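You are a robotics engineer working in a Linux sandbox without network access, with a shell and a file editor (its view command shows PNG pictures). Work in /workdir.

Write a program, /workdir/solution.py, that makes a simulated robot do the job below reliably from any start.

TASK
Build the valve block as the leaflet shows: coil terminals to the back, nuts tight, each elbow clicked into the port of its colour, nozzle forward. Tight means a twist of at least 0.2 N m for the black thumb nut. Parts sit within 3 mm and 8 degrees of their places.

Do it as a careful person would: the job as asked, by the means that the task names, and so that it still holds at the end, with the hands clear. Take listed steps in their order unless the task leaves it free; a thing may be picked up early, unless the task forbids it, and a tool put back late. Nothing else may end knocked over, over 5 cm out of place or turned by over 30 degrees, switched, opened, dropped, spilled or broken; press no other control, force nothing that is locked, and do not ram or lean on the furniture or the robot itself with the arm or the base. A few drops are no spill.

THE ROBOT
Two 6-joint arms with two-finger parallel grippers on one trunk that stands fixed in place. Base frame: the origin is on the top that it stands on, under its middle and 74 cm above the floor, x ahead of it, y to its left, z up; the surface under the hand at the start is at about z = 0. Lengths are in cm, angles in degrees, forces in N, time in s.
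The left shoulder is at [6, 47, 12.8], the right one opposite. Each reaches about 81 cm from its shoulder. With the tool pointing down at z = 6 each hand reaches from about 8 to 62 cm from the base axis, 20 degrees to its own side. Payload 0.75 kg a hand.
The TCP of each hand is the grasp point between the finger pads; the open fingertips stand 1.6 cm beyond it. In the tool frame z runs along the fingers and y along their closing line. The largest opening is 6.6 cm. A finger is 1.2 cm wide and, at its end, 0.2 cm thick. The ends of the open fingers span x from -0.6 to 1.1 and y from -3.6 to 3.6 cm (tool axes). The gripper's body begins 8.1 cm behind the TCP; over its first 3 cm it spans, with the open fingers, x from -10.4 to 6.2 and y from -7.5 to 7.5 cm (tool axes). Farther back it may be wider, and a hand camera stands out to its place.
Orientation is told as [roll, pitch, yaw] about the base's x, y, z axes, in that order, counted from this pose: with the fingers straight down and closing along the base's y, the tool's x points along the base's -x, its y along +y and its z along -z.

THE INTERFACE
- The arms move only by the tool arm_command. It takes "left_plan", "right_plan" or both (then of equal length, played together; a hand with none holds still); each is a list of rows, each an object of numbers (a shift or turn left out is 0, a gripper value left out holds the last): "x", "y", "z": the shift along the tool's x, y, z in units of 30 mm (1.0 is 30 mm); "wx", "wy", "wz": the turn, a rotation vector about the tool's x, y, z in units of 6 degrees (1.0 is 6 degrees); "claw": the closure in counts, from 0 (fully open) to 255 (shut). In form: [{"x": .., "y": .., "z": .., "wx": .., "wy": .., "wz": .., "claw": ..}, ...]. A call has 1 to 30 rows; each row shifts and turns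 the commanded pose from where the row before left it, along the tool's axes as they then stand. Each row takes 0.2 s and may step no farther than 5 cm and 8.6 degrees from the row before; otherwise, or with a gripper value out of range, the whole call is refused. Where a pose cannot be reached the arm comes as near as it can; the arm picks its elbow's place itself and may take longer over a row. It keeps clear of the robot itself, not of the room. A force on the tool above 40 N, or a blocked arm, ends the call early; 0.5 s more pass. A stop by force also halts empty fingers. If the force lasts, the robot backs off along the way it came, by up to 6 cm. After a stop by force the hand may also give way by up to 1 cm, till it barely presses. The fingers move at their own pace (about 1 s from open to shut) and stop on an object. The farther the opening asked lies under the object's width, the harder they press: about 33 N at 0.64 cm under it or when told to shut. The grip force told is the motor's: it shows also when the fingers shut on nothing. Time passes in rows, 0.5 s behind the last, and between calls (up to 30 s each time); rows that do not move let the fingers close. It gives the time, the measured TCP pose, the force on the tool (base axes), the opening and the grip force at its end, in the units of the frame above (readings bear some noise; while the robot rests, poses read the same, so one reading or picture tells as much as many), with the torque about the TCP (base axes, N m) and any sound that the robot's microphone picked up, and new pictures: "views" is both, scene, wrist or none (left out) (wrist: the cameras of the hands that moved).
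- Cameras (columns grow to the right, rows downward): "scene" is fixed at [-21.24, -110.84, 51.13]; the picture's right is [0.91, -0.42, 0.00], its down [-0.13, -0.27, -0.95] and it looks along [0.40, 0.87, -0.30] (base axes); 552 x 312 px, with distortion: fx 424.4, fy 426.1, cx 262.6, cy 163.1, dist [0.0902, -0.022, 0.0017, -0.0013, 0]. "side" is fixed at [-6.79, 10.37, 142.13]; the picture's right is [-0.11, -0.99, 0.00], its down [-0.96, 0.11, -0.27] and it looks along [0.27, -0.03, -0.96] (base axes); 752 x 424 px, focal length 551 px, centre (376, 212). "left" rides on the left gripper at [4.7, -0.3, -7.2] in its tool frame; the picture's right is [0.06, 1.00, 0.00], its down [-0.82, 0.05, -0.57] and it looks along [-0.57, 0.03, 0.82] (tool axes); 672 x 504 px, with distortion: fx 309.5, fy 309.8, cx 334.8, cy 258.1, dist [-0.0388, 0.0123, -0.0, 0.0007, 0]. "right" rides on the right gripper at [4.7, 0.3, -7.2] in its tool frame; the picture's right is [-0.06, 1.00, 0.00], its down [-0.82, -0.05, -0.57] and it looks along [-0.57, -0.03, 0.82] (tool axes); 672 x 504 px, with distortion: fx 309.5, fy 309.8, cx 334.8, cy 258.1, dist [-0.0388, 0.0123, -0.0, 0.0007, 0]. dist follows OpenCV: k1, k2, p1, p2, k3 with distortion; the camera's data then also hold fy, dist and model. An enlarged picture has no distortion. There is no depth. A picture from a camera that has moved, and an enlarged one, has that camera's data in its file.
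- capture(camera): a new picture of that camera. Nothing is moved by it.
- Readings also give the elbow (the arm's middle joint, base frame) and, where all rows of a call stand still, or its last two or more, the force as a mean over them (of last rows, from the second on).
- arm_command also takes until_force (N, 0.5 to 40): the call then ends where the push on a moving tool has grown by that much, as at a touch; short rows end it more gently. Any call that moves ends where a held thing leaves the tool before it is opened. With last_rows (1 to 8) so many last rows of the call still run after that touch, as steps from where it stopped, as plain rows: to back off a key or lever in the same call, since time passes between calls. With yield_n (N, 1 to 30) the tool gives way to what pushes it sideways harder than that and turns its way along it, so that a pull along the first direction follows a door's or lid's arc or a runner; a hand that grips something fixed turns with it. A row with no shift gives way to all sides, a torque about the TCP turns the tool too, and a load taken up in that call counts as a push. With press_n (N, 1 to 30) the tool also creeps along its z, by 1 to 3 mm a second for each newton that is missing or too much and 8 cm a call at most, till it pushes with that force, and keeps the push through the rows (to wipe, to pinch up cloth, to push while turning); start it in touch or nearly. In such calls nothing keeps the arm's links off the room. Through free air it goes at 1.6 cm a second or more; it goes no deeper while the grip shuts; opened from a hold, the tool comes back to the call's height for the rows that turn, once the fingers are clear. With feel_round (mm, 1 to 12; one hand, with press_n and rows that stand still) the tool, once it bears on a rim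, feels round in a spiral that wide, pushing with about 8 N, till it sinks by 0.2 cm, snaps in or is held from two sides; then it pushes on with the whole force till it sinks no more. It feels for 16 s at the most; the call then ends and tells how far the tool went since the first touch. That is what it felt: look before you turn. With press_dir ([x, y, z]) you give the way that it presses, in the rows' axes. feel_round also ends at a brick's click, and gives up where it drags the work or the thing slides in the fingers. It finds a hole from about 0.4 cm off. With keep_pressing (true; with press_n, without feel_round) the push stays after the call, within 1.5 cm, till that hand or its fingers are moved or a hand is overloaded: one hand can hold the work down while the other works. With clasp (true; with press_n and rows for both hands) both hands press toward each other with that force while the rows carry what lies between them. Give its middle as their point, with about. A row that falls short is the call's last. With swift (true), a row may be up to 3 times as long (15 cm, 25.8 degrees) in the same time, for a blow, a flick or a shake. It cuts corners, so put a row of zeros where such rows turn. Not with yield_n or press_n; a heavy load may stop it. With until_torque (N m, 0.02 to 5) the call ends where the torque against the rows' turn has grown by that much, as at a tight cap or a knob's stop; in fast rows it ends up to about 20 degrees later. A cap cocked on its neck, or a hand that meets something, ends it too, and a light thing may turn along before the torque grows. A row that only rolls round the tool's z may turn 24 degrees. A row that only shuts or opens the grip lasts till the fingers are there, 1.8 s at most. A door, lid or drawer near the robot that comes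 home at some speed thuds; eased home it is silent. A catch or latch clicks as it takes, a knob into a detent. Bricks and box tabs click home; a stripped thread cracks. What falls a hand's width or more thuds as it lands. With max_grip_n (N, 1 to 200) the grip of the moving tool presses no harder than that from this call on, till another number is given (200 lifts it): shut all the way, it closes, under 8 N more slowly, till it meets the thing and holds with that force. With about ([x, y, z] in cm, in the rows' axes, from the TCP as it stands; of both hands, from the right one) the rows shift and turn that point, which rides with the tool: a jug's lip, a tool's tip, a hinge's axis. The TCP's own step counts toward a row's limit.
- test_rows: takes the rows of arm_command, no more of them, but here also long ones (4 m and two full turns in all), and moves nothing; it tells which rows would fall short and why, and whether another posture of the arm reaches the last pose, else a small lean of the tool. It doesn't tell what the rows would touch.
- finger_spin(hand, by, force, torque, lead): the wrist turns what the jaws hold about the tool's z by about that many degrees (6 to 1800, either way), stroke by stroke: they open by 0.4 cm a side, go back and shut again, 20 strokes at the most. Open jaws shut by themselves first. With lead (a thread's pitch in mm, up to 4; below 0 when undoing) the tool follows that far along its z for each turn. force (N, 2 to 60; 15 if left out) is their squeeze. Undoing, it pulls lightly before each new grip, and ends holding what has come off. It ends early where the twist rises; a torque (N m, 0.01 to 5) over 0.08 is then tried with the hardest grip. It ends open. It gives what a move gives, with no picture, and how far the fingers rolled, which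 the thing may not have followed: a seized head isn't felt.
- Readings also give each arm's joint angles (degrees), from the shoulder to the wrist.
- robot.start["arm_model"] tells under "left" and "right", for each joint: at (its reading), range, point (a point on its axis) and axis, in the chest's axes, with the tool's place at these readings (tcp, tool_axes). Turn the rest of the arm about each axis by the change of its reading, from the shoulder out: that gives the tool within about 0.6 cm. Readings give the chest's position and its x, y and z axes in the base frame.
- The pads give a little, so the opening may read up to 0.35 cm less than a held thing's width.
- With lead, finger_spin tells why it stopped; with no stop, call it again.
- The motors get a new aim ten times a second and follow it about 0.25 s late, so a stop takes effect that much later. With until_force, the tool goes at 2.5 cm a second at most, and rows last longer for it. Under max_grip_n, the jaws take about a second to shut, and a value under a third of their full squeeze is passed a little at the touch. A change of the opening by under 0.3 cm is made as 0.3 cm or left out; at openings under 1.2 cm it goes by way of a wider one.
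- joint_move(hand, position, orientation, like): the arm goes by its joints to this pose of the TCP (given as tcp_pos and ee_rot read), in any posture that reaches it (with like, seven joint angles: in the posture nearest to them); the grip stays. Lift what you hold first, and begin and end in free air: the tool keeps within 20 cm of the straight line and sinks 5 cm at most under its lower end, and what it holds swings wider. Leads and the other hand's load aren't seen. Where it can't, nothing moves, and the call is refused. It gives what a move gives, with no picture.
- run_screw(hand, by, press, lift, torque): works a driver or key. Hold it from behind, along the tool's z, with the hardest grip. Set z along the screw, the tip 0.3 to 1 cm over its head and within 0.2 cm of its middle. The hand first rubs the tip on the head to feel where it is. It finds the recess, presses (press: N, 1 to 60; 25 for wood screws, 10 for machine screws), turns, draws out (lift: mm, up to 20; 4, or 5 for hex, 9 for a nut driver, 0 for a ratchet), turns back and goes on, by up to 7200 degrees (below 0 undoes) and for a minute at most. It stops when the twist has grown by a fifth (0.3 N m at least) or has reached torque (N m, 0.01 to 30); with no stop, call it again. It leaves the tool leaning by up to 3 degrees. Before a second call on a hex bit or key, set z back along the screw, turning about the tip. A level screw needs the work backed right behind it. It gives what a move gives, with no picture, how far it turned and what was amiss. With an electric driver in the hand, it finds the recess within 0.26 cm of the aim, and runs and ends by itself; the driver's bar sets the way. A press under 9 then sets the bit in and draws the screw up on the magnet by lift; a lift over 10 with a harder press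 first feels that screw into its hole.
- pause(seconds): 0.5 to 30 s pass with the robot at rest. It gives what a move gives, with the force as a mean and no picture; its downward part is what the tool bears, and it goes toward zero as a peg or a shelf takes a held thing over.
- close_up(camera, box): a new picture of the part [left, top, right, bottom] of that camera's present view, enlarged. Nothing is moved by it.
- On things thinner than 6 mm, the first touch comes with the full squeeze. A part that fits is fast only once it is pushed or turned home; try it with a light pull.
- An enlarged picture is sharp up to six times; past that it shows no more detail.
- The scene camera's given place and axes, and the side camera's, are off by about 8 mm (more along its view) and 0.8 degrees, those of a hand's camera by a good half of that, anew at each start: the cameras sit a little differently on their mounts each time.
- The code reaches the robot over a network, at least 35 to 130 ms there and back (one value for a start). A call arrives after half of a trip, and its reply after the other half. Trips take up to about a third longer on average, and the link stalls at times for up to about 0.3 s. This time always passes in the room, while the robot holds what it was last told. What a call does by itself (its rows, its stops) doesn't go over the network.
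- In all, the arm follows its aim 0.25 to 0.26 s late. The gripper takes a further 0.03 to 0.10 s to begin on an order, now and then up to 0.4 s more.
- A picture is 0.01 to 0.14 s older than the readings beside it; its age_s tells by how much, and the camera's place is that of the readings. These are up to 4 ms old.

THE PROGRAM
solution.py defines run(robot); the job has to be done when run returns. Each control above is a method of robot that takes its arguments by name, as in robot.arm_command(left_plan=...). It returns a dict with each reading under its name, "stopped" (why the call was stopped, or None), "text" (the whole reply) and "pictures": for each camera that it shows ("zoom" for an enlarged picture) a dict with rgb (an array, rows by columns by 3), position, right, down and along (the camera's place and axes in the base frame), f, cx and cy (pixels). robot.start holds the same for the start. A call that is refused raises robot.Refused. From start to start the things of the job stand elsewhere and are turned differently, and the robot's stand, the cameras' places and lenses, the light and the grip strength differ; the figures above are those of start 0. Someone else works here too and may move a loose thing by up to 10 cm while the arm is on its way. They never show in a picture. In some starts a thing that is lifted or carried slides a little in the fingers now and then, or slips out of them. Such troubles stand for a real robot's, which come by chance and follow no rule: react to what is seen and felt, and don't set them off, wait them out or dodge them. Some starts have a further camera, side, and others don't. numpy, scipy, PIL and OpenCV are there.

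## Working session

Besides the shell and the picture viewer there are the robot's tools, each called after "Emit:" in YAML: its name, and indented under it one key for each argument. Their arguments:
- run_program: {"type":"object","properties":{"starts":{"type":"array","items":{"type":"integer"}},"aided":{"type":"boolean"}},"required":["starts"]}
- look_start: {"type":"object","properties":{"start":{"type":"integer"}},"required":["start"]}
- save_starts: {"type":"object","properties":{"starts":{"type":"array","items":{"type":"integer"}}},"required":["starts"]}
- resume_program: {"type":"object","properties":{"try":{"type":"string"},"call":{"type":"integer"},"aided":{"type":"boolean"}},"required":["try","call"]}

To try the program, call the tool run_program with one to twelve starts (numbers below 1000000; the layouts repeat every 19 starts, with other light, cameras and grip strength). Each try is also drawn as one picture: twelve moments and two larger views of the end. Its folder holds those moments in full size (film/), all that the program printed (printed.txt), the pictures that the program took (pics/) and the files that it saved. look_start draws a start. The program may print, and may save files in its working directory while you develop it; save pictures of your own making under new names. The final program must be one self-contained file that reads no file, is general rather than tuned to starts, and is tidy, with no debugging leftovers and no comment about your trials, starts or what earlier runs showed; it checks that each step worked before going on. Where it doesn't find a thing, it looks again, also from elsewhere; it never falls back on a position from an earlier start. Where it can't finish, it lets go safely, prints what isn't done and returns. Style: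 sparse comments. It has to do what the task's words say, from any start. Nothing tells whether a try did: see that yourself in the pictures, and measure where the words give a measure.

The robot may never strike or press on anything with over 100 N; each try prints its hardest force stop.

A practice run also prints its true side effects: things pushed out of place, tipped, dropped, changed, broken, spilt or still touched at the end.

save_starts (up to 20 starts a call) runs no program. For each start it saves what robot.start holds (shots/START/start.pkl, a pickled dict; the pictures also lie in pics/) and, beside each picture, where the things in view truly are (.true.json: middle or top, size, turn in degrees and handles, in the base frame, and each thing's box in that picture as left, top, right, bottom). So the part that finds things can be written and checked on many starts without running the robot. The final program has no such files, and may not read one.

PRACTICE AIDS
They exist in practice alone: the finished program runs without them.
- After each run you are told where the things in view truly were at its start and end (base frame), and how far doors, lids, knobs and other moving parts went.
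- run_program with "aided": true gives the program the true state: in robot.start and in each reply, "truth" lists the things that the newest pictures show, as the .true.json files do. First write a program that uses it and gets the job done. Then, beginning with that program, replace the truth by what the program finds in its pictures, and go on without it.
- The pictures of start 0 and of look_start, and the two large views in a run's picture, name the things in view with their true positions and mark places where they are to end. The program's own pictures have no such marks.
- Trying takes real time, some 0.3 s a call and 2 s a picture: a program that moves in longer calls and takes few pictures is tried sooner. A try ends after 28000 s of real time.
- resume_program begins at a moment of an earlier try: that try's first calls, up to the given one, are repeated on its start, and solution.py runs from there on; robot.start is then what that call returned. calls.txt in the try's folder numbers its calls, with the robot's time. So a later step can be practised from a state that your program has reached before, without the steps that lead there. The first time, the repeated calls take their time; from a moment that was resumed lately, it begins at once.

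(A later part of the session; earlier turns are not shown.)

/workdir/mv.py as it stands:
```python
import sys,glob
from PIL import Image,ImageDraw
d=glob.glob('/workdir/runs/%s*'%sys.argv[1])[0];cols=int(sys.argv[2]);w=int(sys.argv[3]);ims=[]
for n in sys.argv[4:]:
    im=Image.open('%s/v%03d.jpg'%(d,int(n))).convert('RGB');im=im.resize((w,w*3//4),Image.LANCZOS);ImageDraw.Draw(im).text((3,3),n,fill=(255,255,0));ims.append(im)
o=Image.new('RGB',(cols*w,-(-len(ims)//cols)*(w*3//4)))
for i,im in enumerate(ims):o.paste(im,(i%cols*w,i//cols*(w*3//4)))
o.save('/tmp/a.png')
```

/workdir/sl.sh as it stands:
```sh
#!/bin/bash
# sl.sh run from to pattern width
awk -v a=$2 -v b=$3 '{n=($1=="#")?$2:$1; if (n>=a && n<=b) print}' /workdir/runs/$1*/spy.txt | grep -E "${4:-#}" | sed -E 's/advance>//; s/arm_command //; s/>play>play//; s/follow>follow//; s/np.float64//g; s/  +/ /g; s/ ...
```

```bash
cd /workdir/dev; cat a_geo.py b_shape.py b2_things.py
```

```text
"""Builds the air valve block with the two wrist cameras. Lengths are in cm, angles in degrees."""
import itertools

import cv2
import numpy as np
from scipy.optimize import least_squares, lsq_linear
from scipy.spatial import ConvexHull
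from scipy.spatial.transform import Rotation

DOWN = np.diag([-1.0, 1.0, -1.0])


class Trouble(Exception):
    pass


# ---------------------------------------------------------------- geometry

def turn(axis, deg):
    a = np.radians(np.asarray(deg, float))
    i, j = (axis + 1) % 3, (axis + 2) % 3
    R = np.zeros(a.shape + (3, 3))
    R[..., axis, axis] = 1
    R[..., i, i] = R[..., j, j] = np.cos(a)
    R[..., j, i], R[..., i, j] = np.sin(a), -np.sin(a)
    return R


def rx(deg):
    return turn(0, deg)


def ry(deg):
    return turn(1, deg)


def rz(deg):
    return turn(2, deg)


def rot(vec):
    return cv2.Rodrigues(np.radians(np.asarray(vec, float)))[0]


def rotvec(R):
    return np.degrees(Rotation.from_matrix(R).as_rotvec())


def frame(p=(0, 0, 0), R=np.eye(3)):
    p = np.asarray(p, float)
    T = np.zeros(np.broadcast_shapes(p.shape[:-1], R.shape[:-2]) + (4, 4))
    T[..., :3, :3], T[..., :3, 3], T[..., 3, 3] = R, p, 1
    return T


def inv(T):
    R = np.swapaxes(T[..., :3, :3], -1, -2)
    return frame(-np.einsum('...ij,...j->...i', R, T[..., :3, 3]), R)


def at(T, P):
    return np.asarray(P, float) @ T[:3, :3].T + T[:3, 3]


def twist(d):
    return frame(d[:3], rot(d[3:6]))


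def offset(A, B):
    D = inv(A) @ B
    return np.r_[D[:3, 3], rotvec(D[:3, :3])]


def drift(A, B, point):
    """How far a point that rides with the pose shifts in x and y, and how far the pose turns about the upright."""
    return np.r_[(at(B, point) - at(A, point))[:2], rotvec(B[:3, :3] @ A[:3, :3].T)[2]]


def raised(T, dz):
    return frame((0, 0, dz)) @ T


def heading(v):
    return np.degrees(np.arctan2(v[..., 1], v[..., 0]))


def wrap(deg):
    return (deg + 180) % 360 - 180


def norm(v):
    return np.linalg.norm(v, axis=-1)


def tool(p, yaw=0.0, pitch=0.0, roll=0.0):
    return frame(p, rz(yaw) @ ry(pitch) @ rx(roll) @ DOWN)


def between(A, B, t):
    return frame(A[:3, 3] + t * (B[:3, 3] - A[:3, 3]), A[:3, :3] @ rot(t * offset(A, B)[3:]))


class Chain:
    """Waist, shoulder, elbow and a three-axis wrist."""

    def __init__(self, model, chest):
        pts = np.array(model['point']) + chest
        self.shoulder = pts[1]
        upper = pts[3] - pts[1]
        self.links = norm(upper), norm(pts[5] - pts[3]), norm(model['tcp'] + np.array(chest) - pts[5])
        self.crook = np.degrees(np.arctan2(norm(upper[:2]), upper[2])) - model['at'][1]
        self.limits = np.array(model['range'])[[0, 1, 3, 4, 5, 6]]

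    def points(self, q):
        base = rz(q[..., 0])
        fore = base @ ry(q[..., 1] + q[..., 2])
        elbow = self.shoulder + self.links[0] * (base @ ry(q[..., 1] + self.crook))[..., 2]
        return elbow, elbow + self.links[1] * fore[..., 2], fore @ rz(q[..., 3]) @ ry(q[..., 4]) @ rz(q[..., 5])

    def fk(self, q):
        _, wrist, R = self.points(np.asarray(q, float))
        return frame(wrist + self.links[2] * R[..., 2], R)

    def ik(self, T):
        """Joint angles, and by how much the wrist lies inside the arm's reach."""
        a, b, c = self.links
        w = T[..., :3, 3] - c * T[..., :3, 2] - self.shoulder
        d = np.minimum(norm(w), a + b - 1e-6)
        bend = np.degrees(np.arccos(np.clip((d * d - a * a - b * b) / (2 * a * b), -1, 1)))
        upper = np.degrees(np.arctan2(norm(w[..., :2]), w[..., 2])
                           - np.arccos(np.clip((d * d + a * a - b * b) / (2 * a * d), -1, 1)))
        W = np.swapaxes(rz(heading(w)) @ ry(upper + bend), -1, -2) @ T[..., :3, :3]
        wrist = np.degrees([np.arctan2(W[..., 1, 2], W[..., 0, 2]), np.arccos(np.clip(W[..., 2, 2], -1, 1)),
                            np.arctan2(W[..., 2, 1], -W[..., 2, 0])])
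        return np.stack([heading(w), upper - self.crook, bend + self.crook, *wrist], -1), a + b - norm(w)


# ---------------------------------------------------------------- shapes

# How the logarithm of the colour changes on crossing an edge inward.
INK = {name: np.array(v) / max(norm(np.array(v, float)), 1) for name, v in dict(
    any=(0, 0, 0), dark=(-1, -1, -1), light=(1, 1, 1), grey=(2, -1, 0), orange=(1, 0, -1),
    red=(2, -1, -1), yellow=(1, 1, -2), green=(-1, 2, -1), blue=(-1, -1, 2)).items()}


class Solid:
    """A convex body."""

    def __init__(self, points, ink='any'):
        hull = ConvexHull(points)
        self.points, self.ink = hull.points[hull.vertices], ink
        self.planes = np.unique(hull.equations.round(4), axis=0)

    def hides(self, eye, P, grow, far=1):
        gap = -(self.planes[:, :3] @ eye + self.planes[:, 3] - grow)
        rate = (P - eye) @ self.planes[:, :3].T
        t = gap / np.where(np.abs(rate) < 1e-9, 1e-9, rate)
        return np.where(rate < 0, t, 0).max(1) < np.where(rate >= 0, t, far).min(1).clip(max=far)

    def outline(self, eye):
        rays = self.points - eye
        ahead, across, _ = np.linalg.svd(rays.mean(0)[None])[2]
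        flat = np.c_[rays @ across, rays @ np.cross(across, ahead)] / (rays @ ahead)[:, None]
        flat[:, 0] *= np.sign(ahead @ rays[0])
        return self.points[cv2.convexHull((flat * 500).astype(np.float32), returnPoints=False)[:, 0]]


def loop(centre, radius, n=32):
    return centre + np.reshape(radius, (-1, 1)) * rz(np.arange(n) * 360 / n)[..., 0]


def oblong(x, y, z, cut=0.0):
    corners = [(x[1], y[1] - cut), (x[1] - cut, y[1]), (x[0] + cut, y[1]), (x[0], y[1] - cut),
               (x[0], y[0] + cut), (x[0] + cut, y[0]), (x[1] - cut, y[0]), (x[1], y[0] + cut)]
    return np.c_[corners, np.full(8, z)][::1 if cut else 2]


def lathe(profile, ink='any', T=np.eye(4)):
    return Solid(at(T, np.vstack([loop((0, 0, z), r, 24) for r, z in profile])), ink)


def box(x, y, z, ink='any', cut=0.0, bevel=0.0):
    inner = np.add(x, (bevel, -bevel)), np.add(y, (bevel, -bevel))
    return Solid(np.vstack([oblong(*inner, h, max(cut - bevel, 0)) for h in z]
                           + [oblong(x, y, h, cut) for h in (z[0] + bevel, z[1] - bevel)]), ink)


def along(polygon, step):
    """Points and directions along a closed polygon."""
    side = np.roll(polygon, -1, 0) - polygon
    length = norm(side)
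    ends = np.cumsum(length)
    s = np.arange(step / 2, ends[-1], step)
    i = np.searchsorted(ends, s)
    direction = side[i] / length[i, None]
    return polygon[i] + (s - ends[i] + length[i])[:, None] * direction, direction


class Shape:
    """Convex solids, and marks: polygons that run anticlockwise round the normal of their face."""

    def __init__(self, solids, marks=(), step=0.12):
        self.solids, self.marks, self.step = solids, marks, step

    def edges(self, eye):
        """Points of the outlines and marks that are seen from the eye, their directions and inks."""
        lines = [(solid.outline(eye), solid.ink, solid) for solid in self.solids]
        lines += [(P, ink, None) for P, ink in self.marks if np.cross(P[1] - P[0], P[2] - P[1]) @ (eye - P[0]) > 0]
        out = []
        for polygon, ink, own in lines:
            P, D = along(polygon, self.step)
            seen = np.ones(len(P), bool)
            for solid in self.solids:
                if solid is not own:
                    seen &= ~solid.hides(eye, P, -0.02, 9 if own and solid.ink == ink else 1)
            out.append(np.c_[P, D, np.tile(INK[ink], (len(P), 1))][seen])
        return np.hsplit(np.vstack(out), 3)


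# ---------------------------------------------------------------- the things on the bench

TOP, PORT_X, TUBE_X, ROW, STUDS = 3.0, -2.45, 0.856, (6, 2, -2, -6), (9.6, -9.6)
NUT_START, NUT_OPEN = 7.4, 4.4
NUT_GRIP = 7.85  # pads at this height hold the knob all the way down the thread
COLOURS = 'red', 'yellow', 'green', 'blue'
TIP, WIDE = 1.6, 6.62  # the fingertips' place along the tool, and their widest opening
PAD, BACK = np.array([0.3, 0, TIP - 0.5]), frame((0, 0, -3))


def block_shape(ports):
    solids = [lathe([(0.736, 0), (0.736, 2.64), (0.68, 2.7)], 'yellow', frame((TUBE_X, y, TOP))) for y in ROW]
    for y in STUDS:
        solids += [lathe(profile, 'any', frame((TUBE_X, y, 0)))
                   for profile in ([(0.7, TOP), (0.7, 5.8)], [(0.3, 5.8), (0.3, 8.3), (0.22, 8.4)])]
    marks = [(loop((PORT_X, y, TOP), r), ink) for y, colour in zip(ROW, ports)
             for r, ink in ((1.041, colour), (0.565, 'any'))]
    return Shape(solids, marks, 0.2)


BLOCK_BULK = [box((-5.1, 4), (-13.8, 13.8), (0, 1)), box((-4.8, 3.8), (-12.3, 12.3), (0, 1.9)),
              box((-3.9, 3.2), (-11.7, 11.7), (0, TOP)), box((3, 5.4), (-0.7, 0.7), (0, 2.3))]
RACK_BULK = [box((-1.55, 1.55), (-8.25, 8.25), (0, 1.8)), box((-1.5, 1.5), (-9.9, 9.9), (0, 0.9))]
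TENT = [box((z / 2.8 - 0.9, 18.9 - z / 2.8), (-21.2, 21.2), (0, z + 1.5)) for z in np.arange(0, 26, 1.5)]
MAST = [lathe([(r, 0), (r, z)], T=frame((x, 0, 0)))
        for x, r, z in ((0, 4.9, 7.5), (0, 3.3, 12), (-0.7, 2.2, 18), (-3.2, 2.2, 27), (-7.5, 3.5, 60))]
FEET = [lathe([(r, 0), (r, z)]) for r, z in ((11.5, 2), (8, 10), (5.5, 25))] + [box((-21, -5), (-7, 7), (0, 7))]
POSTS = [box((27, 60), y, (0, 70)) for y in ((54, 90), (-90, -54))]
HOLES = np.array([(0, y, 1.9) for y in (6.6, 2.2, -2.2, -6.6)])


class Grasp:
    """The hand's pose on a part. Some can only drag it; some are not square to its sides and only serve to shift it."""

    def __init__(self, kind, hand, width, cost, lifts=True, square=True):
        self.kind, self.hand, self.width, self.cost, self.lifts, self.square = kind, hand, width, cost, lifts, square

    @property
    def hold(self):
        return inv(self.hand)


class Look:
    """How a part shows in colour when it lies in one of some rests; the last patch is the one to search for."""

    def __init__(self, patches, rests=((rz(0), 0),), turns=range(0, 360, 15), below=0.0):
        self.patches, self.turns = patches, turns
        self.points = np.vstack([P for P, _ in patches])
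        middle = (self.points.min(0) + self.points.max(0)) / 2
        self.radius, self.spread = norm(self.points - middle).max(), np.ptp(patches[-1][0], axis=0).max() / 4
        poses = [frame(R=R) @ frame(-middle) for R, _ in rests]
        self.rests = [(raised(T, -at(T, self.points)[:, 2].min()), odd) for T, (_, odd) in zip(poses, rests)]
        self.height = at(self.rests[0][0], self.points)[:, 2].max() - below


class Kind:
    """A part's shape, its usual and its fallen look, and where it can be pinched."""

    def __init__(self, name, count, shape, looks, pinches=(), folds=1, white=None):
        self.name, self.count, self.shape, self.looks, self.white = name, count, shape, looks, white
        self.points, self.radius = looks[0].points, looks[0].radius
        self.middle = (self.points.min(0) + self.points.max(0)) / 2
        self.twins = frame(R=rz(np.arange(folds) * 360 / folds))
        self.grasps = [Grasp(self, frame(centre, R @ ry(tilt) @ rz(flip)) @ frame(-pad), *rest)
                       for centre, R, pad, *rest in pinches
                       for tilt in (175, 185, *range(0, 360, 10)) for flip in (0, 180)]

    def whiteness(self, view, pose):
        return 0 if self.white is None else view.read(view.rgb, at(pose, self.white)).min(1).mean() / 255


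def plunger_kind():
    body = lathe([(0.5, 0.45), (0.5, 2.68), (0.435, 2.75)])
    tip, top = lathe([(0.34, 0), (0.5, 0.2), (0.5, 0.45)], 'dark'), loop((0, 0, 2.75), 0.435)
    upright = Look([(np.vstack([tip.points, body.points]), ''), (top, 'grey light')], turns=[0])
    lying = Look([(tip.points, 'dark'), (body.points, ''), (body.points * (0.6, 0.6, 1), 'grey light')], [(ry(90), 0.1)], below=0.1)
    return Kind('plunger', 4, Shape([body, tip], [(top, 'any'), (loop((0, 0, 2.68), 0.5), 'grey')], 0.05), [upright, lying],
                [((0, 0, 2.15), rz(0), PAD, 1, 0), ((0, 0, 2.15), rz(0), PAD + (0, 0, 0.3), 1, 2)], folds=24)


def coil_kind():
    flanges = [box((-1.4, 1.4), (-1.4, 1.4), z, 'dark', 0.14, 0.05) for z in ((0, 0.2), (2.6, 2.8))]
    body = box((-1.28, 1.28), (-1.28, 1.28), (0.2, 2.6), 'orange', 0.22)
    terminal = box((1.3, 1.9), (-0.8, 0.8), (1.7, 2.7), 'light')
    marks = [(P * (1, s, s) + (0, 0, 1.4), ink) for s in (1, -1)
             for P, ink in ((loop((0, 0, 1.4), 0.795), 'dark'), (oblong((-1.35, 1.35), (-1.35, 1.35), 1.4, 0.1), 'light'))]
    patches = [(body.points, 'orange red wood dark grey'), (terminal.points, 'light wood yellow')]
    patches += [(flange.points, 'dark grey orange red') for flange in flanges]
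    sides = [(flange.points, 'dark grey') for flange in flanges] + [patches[1], (body.points, 'orange red')]
    lying = Look(sides, [(R, 0.1) for R in (rx(90), rx(-90), ry(-90), ry(73.6))], below=0.3)
    return Kind('coil', 4, Shape(flanges + [body, terminal], marks), [Look(patches), lying],
                [((0, 0, 2.3), rz(0), PAD, 2.8, 0), ((0.25, 0, 2.2), rz(90), PAD, 3.3, 4)],
                white=oblong((1.55, 1.75), (-0.5, 0.5), 2.7, 0.05))


def bar_kind():
    body = box((-1.1, 1.1), (-10.8, 10.8), (0, 0.9), 'any', 0.25, 0.04)
    top = oblong((-1.06, 1.06), (-10.76, 10.76), 0.9, 0.25)
    marks = [(loop((0, y, 0.9), 0.355 if y in STUDS else 0.5), 'dark') for y in STUDS + ROW]
    look = Look([(body.points, ''), (top, 'light grey dark')], turns=range(0, 180, 3))
    return Kind('bar', 1, Shape([body], marks + [(top, 'grey')], 0.15), [look],
                [((0, y, 0.65), rz(90), PAD, 2.2, abs(y) / 3, abs(y) < 4) for y in (0, 3, -3, 6, -6, 9, -9)], folds=2)


def nut_kind():
    rim = loop((0, 0, 1.5), 1.385 - 0.13 * np.abs(np.sin(np.arange(96) * np.pi / 12)) ** 1.4, 96)
    knob, hub = Solid(np.vstack([rim, rim - (0, 0, 1.03)]), 'dark'), loop((0, 0, 0), 0.7)
    look = Look([(np.vstack([knob.points, hub]), ''), (rim, 'dark grey')], turns=(0, 15, 30))
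    return Kind('nut', 2, Shape([knob], [(rim, 'grey'), (loop((0, 0, 1.5), 0.355), 'dark')], 0.08), [look],
                [((0, 0, 1.1), rz(22.5), PAD * (0, 0, 1), 2.6, 0)], folds=8)


def elbow_kind(colour):
    nozzle = frame((0, 0, 1.1), ry(-90))
    solids = [box((-0.8, 0.8), (-0.8, 0.8), (0, 1.9), colour, 0.25, 0.25), lathe([(0.29, -1.4), (0.4, -1.25), (0.4, 0.1)], colour)]
    solids += [lathe(profile, colour, nozzle) for profile in (
        [(0.32, 0.7), (0.32, 1.4)], [(0.41, 1.3), (0.32, 1.8)], [(0.41, 1.8), (0.275, 2.4)])]
    look = Look([(solid.points, colour) for solid in solids[::-1]],
                [(rx(90), 0), (rx(-90), 0), (ry(90), 0.08), (rx(180), 0.12)], below=0.3)
    return Kind(colour + ' elbow', 1, Shape(solids, step=0.08), [look], [
        ((0, 0, 1), rz(0), PAD, 1.6, 0), ((-0.8, 0, 1.1), rz(90), PAD, 3.2, 0.5), ((0, 0, 0.25), rx(90), PAD, 3.3, 1)])


def rack_shape(pitch, bore, top):
    holes = [(loop((0, k * pitch, top), bore), 'dark') for k in (-1.5, -0.5, 0.5, 1.5)]
    return Shape([], holes + [(oblong((-1.52, 1.52), (-1.5 * pitch - 1.68, 1.5 * pitch + 1.68), top), 'any')])


PLUNGER, COIL, BAR, NUT = plunger_kind(), coil_kind(), bar_kind(), nut_kind()
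ELBOW_RACK, PLUNGER_RACK = rack_shape(4.4, 0.43, 1.8), rack_shape(4.2, 0.56, 1.4)
RACK = Kind('rack', 2, ELBOW_RACK, [Look([(RACK_BULK[0].points, ''), (ELBOW_RACK.marks[-1][0], 'wood')], turns=range(0, 180, 5))])
ELBOWS = {colour: elbow_kind(colour) for colour in COLOURS}


def fingers(opening):
    return [Solid(np.vstack([oblong((-0.2, 0.82), (0, 0.16), TIP), oblong((-1.83, 1.74), (0.445, 2.2), -3.05)])
                  * (1, s, 1) + (0, s * opening / 2, 0), 'dark') for s in (1, -1)]


def finger_roots(opening):
    return [Solid(np.vstack([oblong((-1.9, 1.8), (0.4, 2.3), -3), oblong((-2.6, 2.6), (0.5, 5.5), -4.2),
                             oblong((-2.6, 3.4), (0.5, 5.5), -7)]) * (1, s, 1) + (0, s * opening / 2, 0))
            for s in (1, -1)]


def hand_points(opening):
    """Points on the fingers, and on the rest of the hand."""
    half = opening / 2
    tips = [(x, s * (half + y), TIP - d) for s in (1, -1) for d in (0, 0.5, 1, 1.7, 2.6, 3.6, 4.6)
            for x in np.linspace(-0.22 - 0.35 * d, 0.8 + 0.2 * d, 3) for y in (0.1 * d, 0.16 + 0.42 * d)]
    body = [(x, s * (half + y), -5) for s in (1, -1) for x in (-2.4, 0.4, 3.3) for y in (0.5, 2.2, 4)]
    body += [(x, y, -8.1) for x in (-2.2, 2.2) for y in np.linspace(-7.5, 7.5, 9)]
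    body += [(x, y, z) for y in (-2.4, -0.8, 0.8, 2.4) for x, z in (
        (4, -7.3), (5.5, -7.3), (6.3, -8.4), (-5, -10), (-8, -9.8), (-10.6, -9.4), (-11.4, -12.3))]
    return np.array(tips), np.vstack([body] + [loop((0, 0, z), 4.5, 10) for z in (-13, -18, -23)])
```

```bash
cd /workdir/dev; cat c_view.py c2_find.py off.py
```

```text
# ---------------------------------------------------------------- pictures

# Colours as logarithms of red and of blue over green, once the mat's has been brought to its own.
PALETTE = [('mat', -0.57, -0.25), ('mat', -0.76, -0.29), ('mat', -0.38, -0.16), ('dark', 0, 0), ('dark', -0.08, 0.05),
           ('wood', 0.14, -0.3), ('red', 0.55, -0.05), ('red', 1, -0.1), ('orange', 0.6, -0.75), ('orange', 0.95, -0.7),
           ('yellow', 0.2, -1.35), ('yellow', 0.1, -0.9), ('green', -0.85, -0.48), ('green', -0.58, -0.48),
           ('blue', -0.5, 0.45)]
LABELS = 'unseen', 'mat', 'dark', 'grey', 'light', 'wood', 'orange', *COLOURS


def colour_table():
    grid = np.stack(np.meshgrid(*[np.arange(-2, 2, 0.025)] * 2, indexing='ij'), -1)
    nearest = np.argmin([norm(grid - entry[1:]) for entry in PALETTE], 0)
    return np.array([LABELS.index(entry[0]) for entry in PALETTE], np.uint8)[nearest]


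COLOUR_TABLE = colour_table()
EXACT = cv2.INTER_NEAREST | cv2.WARP_INVERSE_MAP


def among(labels, names):
    return np.isin(np.arange(len(LABELS)), [LABELS.index(name) for name in names.split()])[labels]


class View:
    """An undistorted picture, with the camera's pose and the solids that stand in its way."""

    def __init__(self, picture):
        rgb, self.f, self.centre = picture['rgb'], picture['f'], np.array([picture['cx'], picture['cy']])
        if 'dist' in picture:
            lens = [np.array([[self.f, 0, picture['cx']], [0, fy, picture['cy']], [0, 0, 1]])
                    for fy in (picture['fy'], self.f)]
            rgb = cv2.undistort(rgb, lens[0], np.array(picture['dist']), None, lens[1])
        self.rgb = cv2.GaussianBlur(rgb.astype(np.float32), (0, 0), 0.7)
        self.size, self.raw = np.array(rgb.shape[1::-1]), rgb
        self.pose = camera_pose(picture)
        self.screens = []
        logs = np.log(self.rgb + 6)
        self.chroma = logs[..., ::2] - logs[..., 1:2]

    @property
    def eye(self):
        return self.pose[:3, 3]

    def pixels(self, P):
        P = at(inv(self.pose), P)
        return P[..., :2] / np.maximum(P[..., 2:], 1e-3) * self.f + self.centre

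    def on_plane(self, uv, z):
        uv = (np.asarray(uv, float) - self.centre) / self.f
        ray = np.concatenate([uv, np.ones_like(uv[..., :1])], -1) @ self.pose[:3, :3].T
        return self.eye + ray * ((z - self.eye[2]) / np.minimum(ray[..., 2:], -1e-3))

    def read(self, image, P):
        u, v = np.moveaxis(np.clip(self.pixels(P) + 0.5, 0, self.size - 1).astype(int), -1, 0)
        return image[v, u]

    def shows(self, P, border=3):
        uv = self.pixels(P)
        seen = ((uv > border) & (uv < self.size - 1 - border)).all(-1)
        for T, solid in self.screens:
            seen[seen] = ~solid.hides(at(inv(T), self.eye), at(inv(T), P[seen]), 0.03)
        return seen

    def ignore(self, P):
        """Leaves out what lies in line with these points."""
        self.screens.append((np.eye(4), Solid(np.vstack([self.eye + k * (P - self.eye) for k in (0.1, 0.2)]))))

    def label(self, screens=()):
        """Names the colour of each pixel; hidden ones and those seen at a glancing angle stay unseen."""
        chroma, green = self.chroma[::4, ::4], self.rgb[::4, ::4, 1]
        mat = (chroma[..., 0] < -0.3) & (np.abs(chroma[..., 1] + 0.24) < 0.2) & (green > 40)
        cast, light = (np.median(chroma[mat], 0) - PALETTE[0][1:], np.median(green[mat])) if mat.any() else (0, 130)
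        i = np.clip((self.chroma - cast + 2) * 40 + 0.5, 0, 159).astype(int)
        self.labels = COLOUR_TABLE[i[..., 0], i[..., 1]]
        self.labels += among(self.labels, 'dark') * np.uint8(np.digitize(self.rgb[..., 1] / light, (0.68, 0.9)))
        u, v = np.meshgrid(*[(np.arange(n, dtype=np.float32) - c) / self.f for n, c in zip(self.size, self.centre)])
        up = self.pose[2]
        self.labels[(u * up[0] + v * up[1] + up[2] > -0.4 * np.sqrt(u * u + v * v + 1)) | ~self.rgb.any(2)] = 0
        self.labels[self.silhouette(self.screens + list(screens))] = 0

    def silhouette(self, solids):
        mask = np.zeros(self.labels.shape, np.uint8)
        for T, solid in solids:
            P = at(inv(self.pose) @ T, solid.points)
            front, back = P[P[:, 2] > 0.5], P[P[:, 2] <= 0.5, None]
            if len(front):
                cuts = front + (back - front) * (front[:, 2:] - 0.5) / (front - back)[..., 2:]
                P = np.vstack([front, cuts.reshape(-1, 3)])
                cv2.fillConvexPoly(mask, cv2.convexHull(np.int32(P[:, :2] / P[:, 2:] * self.f + self.centre)), 1)
        return cv2.dilate(mask, np.ones((5, 5))) > 0

    def homography(self, corner, cell):
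        """From a level grid, with x down the rows and y along them, to the picture."""
        lens = np.array([[self.f, 0, self.centre[0]], [0, self.f, self.centre[1]], [0, 0, 1]])
        return lens @ inv(self.pose)[:3] @ np.array([[0, cell, corner[0]], [cell, 0, corner[1]], [0, 0, corner[2]], [0, 0, 1]])

    def flat(self, corner, cell, size):
        return cv2.warpPerspective(self.labels, self.homography(corner, cell), size[::-1], flags=EXACT)

    def find_edges(self, P, D, ink, reach):
        """For points on an edge: the best step in colour across it, within so many pixels."""
        uv = self.pixels(P)
        t = self.pixels(P + 0.01 * D) - uv
        t /= norm(t)[:, None] + 1e-12
        n = t[:, ::-1] * (-1, 1)
        s = np.arange(-int(reach) - 2, int(reach) + 2.1, 0.5)
        line = (uv[:, None] + s[:, None] * n[:, None]).astype(np.float32)
        colour = sum(cv2.remap(self.rgb, line + np.float32(k * t[:, None]), None, cv2.INTER_LINEAR,
                               borderMode=cv2.BORDER_REPLICATE) for k in (-1, 0, 1)) / 3
        step, s = norm(colour[:, 3:-1] - colour[:, 1:-3]), s[3:-3]
        change = np.log((colour[:, :-6] + 15) / (colour[:, 6:] + 15))
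        match = np.where(ink.any(1)[:, None], np.einsum('nsc,nc->ns', change, ink), norm(change))
        match *= (step[:, 1:-1] >= step[:, :-2]) & (step[:, 1:-1] >= step[:, 2:])
        i, k = np.argmax(match.clip(max=0.6) * np.exp(-(s / reach) ** 2), 1), np.arange(len(P))
        a, b, c = step[k, i], step[k, i + 1], step[k, i + 2]
        shift = s[i] + 0.25 * np.clip((a - c) / (a - 2 * b + c - 1e-9), -1, 1)
        return uv + shift[:, None] * n, n, np.clip((match[k, i] - 0.03) / 0.12, 0, 1)


def camera_pose(picture):
    axes = np.c_[picture['right'], picture['down'], picture['along']]
    return frame(picture['position'], Rotation.from_matrix(axes).as_matrix())


class Fit:
    """A shape's pose drawn onto the edges in pictures. It may move about the pivot by about `spread`.

    A small thing's size in the picture says little about its distance, so a seventh number takes that up."""

    def __init__(self, views, shape, pose, spread, reach, pivot=None):
        pivot = frame(pose[:3, 3]) if pivot is None else pivot
        self.pose, self.score, self.count, self.info, self.moved = pose, 0.0, 0, np.zeros((7, 7)), np.zeros(7)
        points = at(pose, shape.edges(at(inv(pose), views[0].eye))[0])
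        if len(points) < 6:
            return
        self.ray = points.mean(0) - views[0].eye
        spread = np.r_[spread, 0.025 / norm(np.cross(points - points.mean(0), self.ray / norm(self.ray))).mean()]
        local, prior, d = inv(pivot) @ pose, np.diag(1 / np.square(spread)), np.zeros(7)
        for share in (1, 1, 0.7, 0.5, 0.3, 0.2, 0.1, 0):
            matches = []
            for view in views:
                T = frame(d[6] * self.ray) @ self.pose
                P, D, ink = shape.edges(at(inv(T), view.eye))
                seen = view.shows(at(T, P))
                if seen.sum() > 5:
                    P, D = P[seen], D[seen] @ T[:3, :3].T
                    scale = view.f / norm(at(T, P.mean(0)) - view.eye)
                    span = max(2.0, 0.04 * scale, share * reach * scale)
                    blur = max(0.8, 0.022 * scale)
                    matches.append((view, P, span, *view.find_edges(at(T, P), D, ink[seen], span)))
            if not matches:
                return
            for _ in range(3):
                J, error, weight, span = np.hsplit(np.vstack([self.rows(pivot, d, *m) for m in matches]), (7, 8, 9))
                trust = weight / (1 + (error / (0.25 * span)) ** 2) * (2 / span) ** 0.5
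                self.info = J.T @ (J * trust)
                A = np.linalg.cholesky(self.info + prior)
                b = np.linalg.solve(A, self.info @ d - (J.T @ (trust * error))[:, 0])
                d = lsq_linear(A.T, b, np.outer((-2.5, 2.5), spread), 'bvls').x
                self.pose = pivot @ twist(d) @ local
        self.count, self.score, self.moved = len(error), np.mean(weight / (1 + (error / blur) ** 4)), d

    def rows(self, pivot, d, view, P, span, found, normal, weight):
        X = at(self.pose, P)
        uv = view.pixels(X + d[6] * self.ray)
        slope = np.c_[normal * view.f, -((uv - view.centre) * normal).sum(1)] / at(inv(view.pose), X)[:, 2:]
        slope = slope @ view.pose[:3, :3].T
        shift = slope @ pivot[:3, :3]
        spin = np.radians(np.cross(at(inv(pivot), X) - d[:3], shift))
        return np.c_[shift, spin, slope @ self.ray, ((uv - found) * normal).sum(1), weight, np.full(len(P), span)]


def weighting(info, floor):
    """The matrix that scales a pose's misfit by how sure the fit was; it is never surer than `floor`."""
    return np.linalg.cholesky(np.linalg.inv(np.linalg.inv(info + 1e-3 * np.eye(6)) + np.diag(np.square(floor)))).T


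def plugged(view, mouth):
    """Whether a plunger's even grey top fills the mouth of a brass tube."""
    disc = loop(mouth, np.linspace(0.05, 0.3, 4).repeat(8))
    green, chroma = view.read(view.rgb, disc)[:, 1], view.read(view.chroma, disc)
    return view.shows(disc).mean() > 0.9 and norm(chroma).mean() < 0.4 and green.std() < 0.25 * green.mean()


def find_rings(view):
    """The colours and centres of what looks like the ring round a port."""
    vivid = (norm(view.chroma) > 0.3) & (view.rgb.max(2) > 50)
    _, _, stats, centres = cv2.connectedComponentsWithStats(vivid.astype(np.uint8))
    rings = []
    for p in view.on_plane(centres[stats[:, 4] > 40], TOP):
        band, rim = loop(p, 0.8), loop(p, 1.35)
        if view.shows(band).all() and view.read(vivid, band).mean() > 0.8 and view.read(vivid, rim).mean() < 0.2:
            hue = heading(np.median(view.read(view.chroma, band), 0))
            rings.append((COLOURS[np.argmin(np.abs(wrap(hue - np.array([-5, -80, -155, 125]))))], p))
    return rings


# ---------------------------------------------------------------- finding things

CORNER, CELL, SIZE = np.array([-15.0, -65.0]), 0.2, (475, 650)
GRID = CORNER + CELL * np.moveaxis(np.indices(SIZE), 0, -1)


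def share(views, names, z):
    """For each cell of the bench: which share of the pictures shows these colours at this height."""
    flats = np.array([view.flat((*CORNER, z), CELL, SIZE) for view in views])
    return (among(flats, names).sum(0) / ((flats > 0).sum(0) + 0.2)).astype(np.float32)


def peaks(image, least, apart):
    n = 2 * int(apart / CELL) + 1
    cells = np.argwhere((image >= cv2.dilate(image, np.ones((n, n)))) & (image > least))
    kept = []
    for cell in sorted(cells, key=lambda cell: -image[tuple(cell)]):
        if all(norm(cell - other) * CELL > apart for other in kept):
            kept.append(cell)
    return [CORNER + CELL * cell for cell in kept]


def find_tent(bare, block):
    """The middle of the leaflet's front edge: where the bare mat ends behind the block."""
    stencil = np.pad(np.full((40, 210), -1, np.float32), ((8, 0), (8, 8)), constant_values=2)
    options = []
    for yaw in np.arange(-21, 21.1, 1.5):
        T = block @ frame(R=rz(yaw)) @ frame((5, -50, 0))
        warp = np.c_[T[1::-1, 1::-1], (T[1::-1, 3] - CORNER[::-1]) / CELL]
        turned = cv2.warpAffine(bare.astype(np.float32), warp, (500, 130), flags=cv2.WARP_INVERSE_MAP, borderValue=0.5)
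        _, score, _, (j, i) = cv2.minMaxLoc(cv2.matchTemplate(turned, stencil, cv2.TM_CCORR))
        options.append((score, T @ frame(((i + 8) * CELL, (j + 113) * CELL, 0))))
    return max(options, key=lambda option: option[0])[1]


def nearest(views, point, count=3):
    seeing = [view for view in views if view.shows(point[None])[0]]
    return sorted(seeing, key=lambda view: norm(view.eye - point) ** 2 / view.eye[2])[:count]


def match(look, spot, views, rests, roam):
    """The poses near a spot, best first, in which the part's colours fit the pictures."""
    centre, cell = np.r_[spot, at(rests[0][0], look.points)[:, 2].max() - 0.4], np.clip(look.radius / 18, 0.08, 0.22)
    half, slide = int((look.radius + 0.7) / cell), int(roam / cell)
    paints = sorted({names for _, names in look.patches})
    sheets = []
    for view in nearest(views, centre, None):
        labels = view.flat(centre - np.array([1, 1, 0]) * (half + slide) * cell, cell, (2 * (half + slide) + 1,) * 2)
        if labels[half + slide, half + slide] and len(sheets) < 3:
            layers = [among(labels, names) for names in paints + [look.patches[-1][1]]]
            sheets.append((view.eye, np.float32(layers + [labels > 0])))
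    found = []
    for (rest, odd), yaw in itertools.product(rests, look.turns) if sheets else ():
        T = frame((*spot, 0), rz(yaw)) @ rest
        patches = [at(T, P) for P, _ in look.patches]
        total = weight = 0
        for eye, layers in sheets:
            canvas = np.zeros((2 * half + 1,) * 2, np.uint8)
            for i in np.argsort([-norm(P.mean(0) - eye) for P in patches]):
                P = eye + (patches[i] - eye) * (centre[2] - eye[2]) / (patches[i][:, 2:] - eye[2])
                rim = cv2.convexHull(np.int32(((P - centre)[:, 1::-1] / cell + half) * 16))
                cv2.fillConvexPoly(canvas, rim, paints.index(look.patches[i][1]) + 1, shift=4)
            outside = cv2.distanceTransform(np.uint8(canvas == 0), cv2.DIST_L2, 3) * cell
            masks = [(canvas == i + 1) * bool(names) for i, names in enumerate(paints)]
            masks += [(outside > 0.15) & (outside < 0.8), np.any(masks, 0)]
            *hits, stray, seen = (cv2.matchTemplate(layer, np.float32(mask), cv2.TM_CCORR) for layer, mask in zip(layers, masks))
            part = seen / (masks[-1].sum() + 1)
            overlap = part * sum(hits) / (0.6 * seen + 0.4 * masks[-1].sum() + 2 * stray + 1)
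            total += overlap + 2 * cv2.dilate(overlap, np.ones((5, 5)))
            weight += part + 2 * cv2.dilate(part, np.ones((5, 5)))
        _, score, _, (j, i) = cv2.minMaxLoc(total / (weight + 0.03))
        found.append((score - odd, frame(((i - slide) * cell, (j - slide) * cell, 0)) @ T))
    return sorted(found, key=lambda pair: -pair[0])
"""Offline helpers: load the code and recorded data."""
import glob, json, pickle, sys, os, time
def code(*extra):
    src = ''.join(open('/workdir/dev/' + f).read() for f in ('a_geo.py b_shape.py b2_things.py c_view.py d_arm.py d2_ground.py'.split() + list(extra) + ['dbg.py']))
    open('/tmp/joined.py', 'w').write(src)
    return compile(src, '/tmp/joined.py', 'exec')
def folder(s):
    return '/workdir/runs/%03d_start%d/' % (14 if s == 0 else 15 if s < 10 else 16, s)
def truth(s):
    T = {}
    for f in glob.glob('/workdir/shots/%d/pics/*.true.json' % s):
        for t in json.load(open(f))['things']:
            T[(t['name'], tuple(t['centre']))] = t
    return [T[k] for k in sorted(T)]
class Fake:
    def __init__(self, s):
        self.start = pickle.load(open(folder(s) + 'spy.pkl', 'rb'))[2]
def logs(s):
    return pickle.load(open(folder(s) + 'log.pkl', 'rb'))
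def note(*a): print('  #', *a)
def world(G, s, tags=('survey', 'cal', 'fingers')):
    C = pickle.load(open('/workdir/dev/cal.pkl', 'rb'))[s]
    job = G['Job'](Fake(s)); job.block = C['block']; job.ports = G['COLOURS']; arms = {a.side: a for a in job.arms}; job.views = []
    for a in job.arms: a.errors, a.tip = C['errors'][a.side]
    for l in logs(s):
        if l['tag'] in tags:
            v = G['View'](l['pic']); v.q, v.opening, v.arm, v.tag = l['q'], l['opening'], arms[l['side']], l['tag']; job.views.append(v.arm.register(v))
    return job
def views(G, run, upto=9999):
    f = open(glob.glob('/workdir/runs/%s*' % run)[0] + '/views.pkl', 'rb'); out = {}
    while True:
        try: l = pickle.load(f)
        except EOFError: return out
        if l["n"] > upto: return out
        if 'fits' in l: out[l['n']].fits = l['fits']; continue
        import cv2
        T = l['pose']; v = G['View'](dict(rgb=cv2.imdecode(l['jpg'], 1), f=l['f'], cx=l['centre'][0], cy=l['centre'][1], position=T[:3, 3], right=T[:3, 0], down=T[:3, 1], along=T[:3, 2]))
        v.hand, v.opening, v.q, v.side = l['hand'], l['opening'], l['q'], l['side']
        v.screens = [(v.hand, s) for s in G['fingers'](v.opening) + G['finger_roots'](v.opening)]; out[l['n']] = v
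def checkpoint_job(G, path):
    K = {k.name: k for k in [G['PLUNGER'], G['COIL'], G['BAR'], G['NUT'], G['RACK'], *G['ELBOWS'].values()]}
    class U(pickle.Unpickler):
        def persistent_load(s, i): return None if i in ('robot', 'ground', 'reply') else G[i[1:]] if i[0] == '.' else K[i]
    return U(open(path, 'rb')).load()
def survey(G, run, upto=None):
    """The job of a run after its survey, and the views of that survey."""
    d = glob.glob('/workdir/runs/%s*' % run)[0]
    n = min(int(os.path.basename(p)[2:-4]) for p in glob.glob(d + '/cp*.pkl'))
    job = checkpoint_job(G, d + '/cp%d.pkl' % n); arms = {a.side: a for a in job.arms}
    V = [v for k, v in views(G, run, n).items() if k <= n]
    for v in V: v.arm = arms[v.side]; v.arm.register(v)
    return job, V
ALL = ('c2_find.py', 'f_bench.py', 'g_plan.py', 'h_job.py')
```

```bash
cd /workdir; ./sl.sh 038_start0 380 560 '#' 220
```

```text
 # 380 target 0.97 121 [ 0. -0.04 -0.03 -0.05 -0.01 -0.16 0. ]
 # 389 INSERTED 0: 1.1 0.2 -0.26 2.9 F1; 0: 0.2 0.4 0.11 -2.6 F0; 0: -0.3 0.3 0.18 -7.0 F-1; 0: 0.3 0.1 0.08 -17.7 F-0; 0: 0.5 0.3 0.00 -22.2 F0; 0: 0.8 0.7 -0.05 -25.2 F5; -0.02
 # 393 target 0.82 153 [ 0.03 0.01 0.02 -0.03 0.07 -0.11 -0. ]
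 # 393 left 0.67 0.02 [ 0.06 0.04 -0.48 0.05 -0.21 -0.03 0. ] [(0.66), (0.67)]
 # 393 === checkpoint nut
 # 399 inspect nut [49.49 7.11 0.75] 0.89/0.68/0.0 [ 0.01 0.01 -0.01 0.05 0.29 5.04 0.01]
 # 402 pick left cost 1.91 tilt 9.71 width 2.6 4.4 True True
 # 403 hover 0.46 [-0.02 0.04 0.01 -0.19 0.12 -0.03 -0.01]
 # 409 gripped [-0.03 0.01 -0.11 0.13 -0.93 0.22] 2.64 2.6 [ 1.5 -1.8 1.5]
 # 411 slid? 0.39 0.42 [ 0.06 0.02 -0.04 0.08 -14.26 0.1 ]
 # 411 in hand 0.43 [ 0.03 0. -0.04 0.24 -3.37 -0.07 -0. ]
 # 414 put final [42.01 9.57 7.4 ] 1 0.0
 # 415 slid? 0.42 0.47 [-0.11 -0.01 0.04 -0.5 12.32 0.45]
 # 415 in hand 0.47 [-0.06 -0.01 0.04 -0.39 4.74 0.28 0. ]
 # 417 put final [42.01 9.57 7.4 ] 1 0.0
 # 418 in hand 0.51 [-0.02 0. 0.03 0.21 -0.25 0.07 0. ]
 # 419 target 0.95 204 [ 0.01 -0.03 -0. -0.02 0.01 -0.05 0. ]
 # 424 INSERTED 0: -0.0 -0.3 -0.16 -3.8 F0; 0: -0.2 0.1 -0.09 -10.4 F1; -0.04
 # 428 target 0.98 142 [ 0.02 -0.02 0.01 -0. -0.04 -0.01 -0. ]
 # 428 left 0.45 0.4 [ 0.03 -0.01 0.4 0.21 0.31 -0.4 -0.02] [(0.45), (0.45)]
 # 428 === checkpoint nut
 # 434 inspect nut [ 40.2 -24. 0.75] 0.85/0.67/0.0 [ 0.04 0.07 -0.01 0.02 0.06 19.56 0.01]
 # 436 pick right cost 0.73 tilt 0.07 width 2.6 4.4 True True
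 # 437 hover 0.64 [-0. 0.01 -0. -0.34 0.51 -0.32 0. ]
 # 442 gripped [ 0.08 0.07 0.11 -0.33 0.54 -0.32] 2.64 2.6 [ 1.6 1.1 -0.1]
 # 444 in hand 0.53 [0.2 0.01 0.05 0.37 0.78 0.17 0. ]
 # 446 put final [42.05 -9.63 7.4 ] 1 0.0
 # 447 in hand 0.54 [ 0.01 -0. -0. 0.2 0.04 0.07 -0. ]
 # 448 target 0.95 209 [ 0.01 -0.05 -0.01 0.08 0. -0.1 -0. ]
 # 453 INSERTED 0: -0.3 -0.0 -0.32 -3.7 F0; 0: 0.4 0.4 -0.36 -7.4 F-1; 0: 0.4 0.7 0.21 -11.7 F5; -0.17
 # 457 target 0.88 151 [-0. -0.04 0. 0.02 -0.01 -0.13 -0. ]
 # 457 left 0.46 0.64 [-0.05 -0.03 -0.46 -0.44 0.8 -0.03 0.01] [(0.46), (0.46)]
 # 457 === checkpoint tighten
 # 457 tighten left 0.0 6.22
 # 462 target 0.91 82 [ 0.03 0.03 -0.02 -0.07 -0.04 0.11 0. ]
 # 468 stroke 338.84 0.1 2.61 [ 0.21 0.15 -0.03] 
 # 474 stroke 338.77 0.07 2.64 [ 0.14 0.18 -0.12] 
 # 479 stroke 338.55 0.09 2.58 [ 0.18 0.13 -0.14] 
 # 485 stroke 338.48 0.09 2.64 [0.15 0.16 0.18] 
 # 490 stroke 338.25 0.09 2.61 [0.12 0.17 0.09] 
 # 497 stroke 339.06 0.06 2.61 [ 0.17 0.2 -0.14] 
 # 502 stroke 277.89 -0.27 2.61 [ 0.03 0.32 -0.18] the torque grew by the amount asked; th
 # 507 stroke 3.08 -0.3 2.64 [-0.13 0.03 -0.15] the torque grew by the amount asked; the
 # 511 target 0.95 77 [ 0.04 0.03 -0.02 -0.13 -0.09 0.01 0. ]
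 # 511 left 0.44 0.35 [-0.1 0.08 -0.75 -0.93 -0.23 21.7 0.04] [(0.44), (0.44)]
 # 511 === checkpoint tighten
 # 511 tighten right 0.0 6.2
 # 516 target 0.91 77 [-0.02 -0. -0.01 0.07 -0.06 -0.12 0. ]
 # 523 target 0.09 101 [ 0.04 0.04 0.05 0.09 -0.01 -0.11 -0. ]
 # 523 left 0.43 1.44 [ -0.02 -0.25 0.34 -0.34 -0.29 -16.5 0.03] [(0.09), (0.43)]
 # 523 TROUBLE the nut does not get tight
 # 523 tighten right 0.0 6.2
 # 527 target 0.78 103 [-0.08 -0.26 0.08 -0.01 0.05 -0.09 -0.01]
 # 535 target 0.12 108 [-0.07 -0.07 0.06 0.05 0.01 -0.14 -0. ]
 # 535 left 0.35 1.74 [ 0. -0.25 0.64 1.01 0.2 25. 0.05] [(0.07), (0.35)]
 # 535 TROUBLE the nut does not get tight
 # 535 tighten right 0.0 6.2
 # 539 target 0.76 109 [-0.04 -0.35 0.04 -0.09 0.01 -0.01 -0.01]
 # 546 target 0.08 108 [-0.1 -0.12 0.01 -0.05 0.05 0.04 -0. ]
 # 546 left 0.36 1.77 [-0.01 -0.25 0.67 1.73 0.36 8.14 0.05] [(0.1), (0.36)]
 # 546 TROUBLE the nut does not get tight
 # 546 tighten right 0.0 6.2
 # 550 target 0.74 105 [-0.1 -0.38 0.04 -0.15 0.03 -0.04 -0.01]
 # 557 target 0.09 108 [-0.13 -0.14 0.01 -0.05 0.07 0.21 -0. ]
 # 557 left 0.35 1.78 [-0.01 -0.25 0.68 2.12 -0.12 6.03 0.05] [(0.08), (0.35)]
 # 557 TROUBLE the nut does not get tight
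 # 557 TROUBLE the nut does not get tight
 # 557 NOT DONE the nut does not get tight
```

```bash
cd /workdir; ./sl.sh 038_start0 505 527 '.' 260; python3 mv.py 038_start0 3 560 457 511 516 523 527 535
```

```text
505 744.4 build><genexpr>>attempt>tighten>screw>roll {'left_plan': 5} [41.97, 9.67, 8.75] [-1.9, 0.6, -45.9] [0.2, -0.6, 0.1] 4.41 
506 745.6 build><genexpr>>attempt>tighten>screw>grip {'left_plan': 1} [41.87, 9.64, 8.77] [-2.0, 0.8, -45.4] [-2.2, 2.5, -0.7] 2.64 
507 746.8 build><genexpr>>attempt>tighten>screw>roll {'left_plan': 29, 'until_torque': 0.26} [41.87, 9.64, 8.76] [-2.0, 0.7, -48.5] [1.6, -1.9, 1.2] 2.64 stopped in row 3 (left hand): the torque grew by the amount asked
 # 507 stroke 3.08 -0.3 2.64 [-0.13 0.03 -0.15] the torque grew by the amount asked; the
508 748.0 build><genexpr>>attempt>tighten>screw>push {'left_plan': 3} [41.89, 9.64, 8.77] [-1.9, 0.7, -48.3] [0.0, 0.5, 2.4] 2.64 
509 748.9 build><genexpr>>attempt>tighten>screw>grip {'left_plan': 1} [41.98, 9.51, 8.77] [-2.0, 0.2, -48.2] [1.6, -1.5, -0.1] 4.44 
510 750.3 build><genexpr>>attempt>tighten>move> {'left_plan': 4} [41.81, 9.79, 11.24] [-1.9, 1.5, -47.8] [0.3, -0.5, -2.3] 4.44 
511 None build><genexpr>>attempt>tighten>sight_left>look>look close_up {'camera': 'left'} 
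 # 511 target 0.95 77 [ 0.04 0.03 -0.02 -0.13 -0.09 0.01 0. ]
 # 511 left 0.44 0.35 [-0.1 0.08 -0.75 -0.93 -0.23 21.7 0.04] [(0.44), (0.44)]
 # 511 === checkpoint tighten
 # 511 tighten right 0.0 6.2
512 None build><genexpr>>attempt>tighten>use>park>travel>route test_rows {'left_plan': 9} every row is in reach
513 755.0 build><genexpr>>attempt>tighten>use>park>travel> {'left_plan': 18} [23.09, 37.99, 28.43] [-1.8, -0.3, -4.2] [2.4, -1.4, 1.8] 6.61 
514 None build><genexpr>>attempt>tighten>travel>route test_rows {'right_plan': 9} every row is in reach
515 759.5 build><genexpr>>attempt>tighten>travel> {'right_plan': 19} [42.14, -9.71, 11.67] [-2.5, 0.0, 43.5] [-5.2, -6.8, -1.2] 4.41 
516 None build><genexpr>>attempt>tighten>look>look capture {'camera': 'right'} 
 # 516 target 0.91 77 [-0.02 -0. -0.01 0.07 -0.06 -0.12 0. ]
517 761.6 build><genexpr>>attempt>tighten>move> {'right_plan': 6} [42.07, -9.5, 8.7] [-2.3, -0.2, 44.1] [0.5, 0.5, 1.8] 4.41 
518 763.8 build><genexpr>>attempt>tighten>screw>roll {'right_plan': 8} [43.47, -9.84, 9.11] [2.0, 2.8, -145.0] [7.6, 4.8, 4.7] 4.38 
519 764.8 build><genexpr>>attempt>tighten>screw>centre>settle {'right_plan': 2} [42.76, -10.09, 9.37] [2.5, 1.0, -145.4] [10.4, 4.3, 7.7] 4.35 
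520 766.2 build><genexpr>>attempt>tighten>screw>grip {'right_plan': 1} [41.33, -8.95, 9.31] [2.2, 0.5, -143.5] [6.7, 4.9, 8.5] 0.0 
521 767.5 build><genexpr>>attempt>tighten>screw>grip {'right_plan': 1} [42.77, -10.75, 9.28] [3.7, -0.1, -145.4] [8.9, 0.0, 8.9] 4.32 
522 768.9 build><genexpr>>attempt>tighten>move> {'right_plan': 4} [40.81, -9.6, 11.03] [3.0, -2.5, -143.0] [-0.1, -0.9, -2.5] 4.41 
523 None build><genexpr>>attempt>tighten>sight_left>look>look close_up {'camera': 'right'} 
 # 523 target 0.09 101 [ 0.04 0.04 0.05 0.09 -0.01 -0.11 -0. ]
 # 523 left 0.43 1.44 [ -0.02 -0.25 0.34 -0.34 -0.29 -16.5 0.03] [(0.09), (0.43)]
 # 523 TROUBLE the nut does not get tight
 # 523 tighten right 0.0 6.2
524 None build><genexpr>>attempt>tighten>travel>route test_rows {'right_plan': 9} every row is in reach
525 776.1 build><genexpr>>attempt>tighten>travel> {'right_plan': 30} [41.4, -8.77, 12.02] [-1.5, 0.2, 64.6] [3.8, 4.1, -0.6] 4.41 
526 778.5 build><genexpr>>attempt>tighten>travel> {'right_plan': 9} [42.03, -9.36, 12.32] [-1.7, -0.6, 43.8] [2.1, 2.9, 0.4] 4.41 
527 None build><genexpr>>attempt>tighten>look>look capture {'camera': 'right'} 
 # 527 target 0.78 103 [-0.08 -0.26 0.08 -0.01 0.05 -0.09 -0.01]
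```

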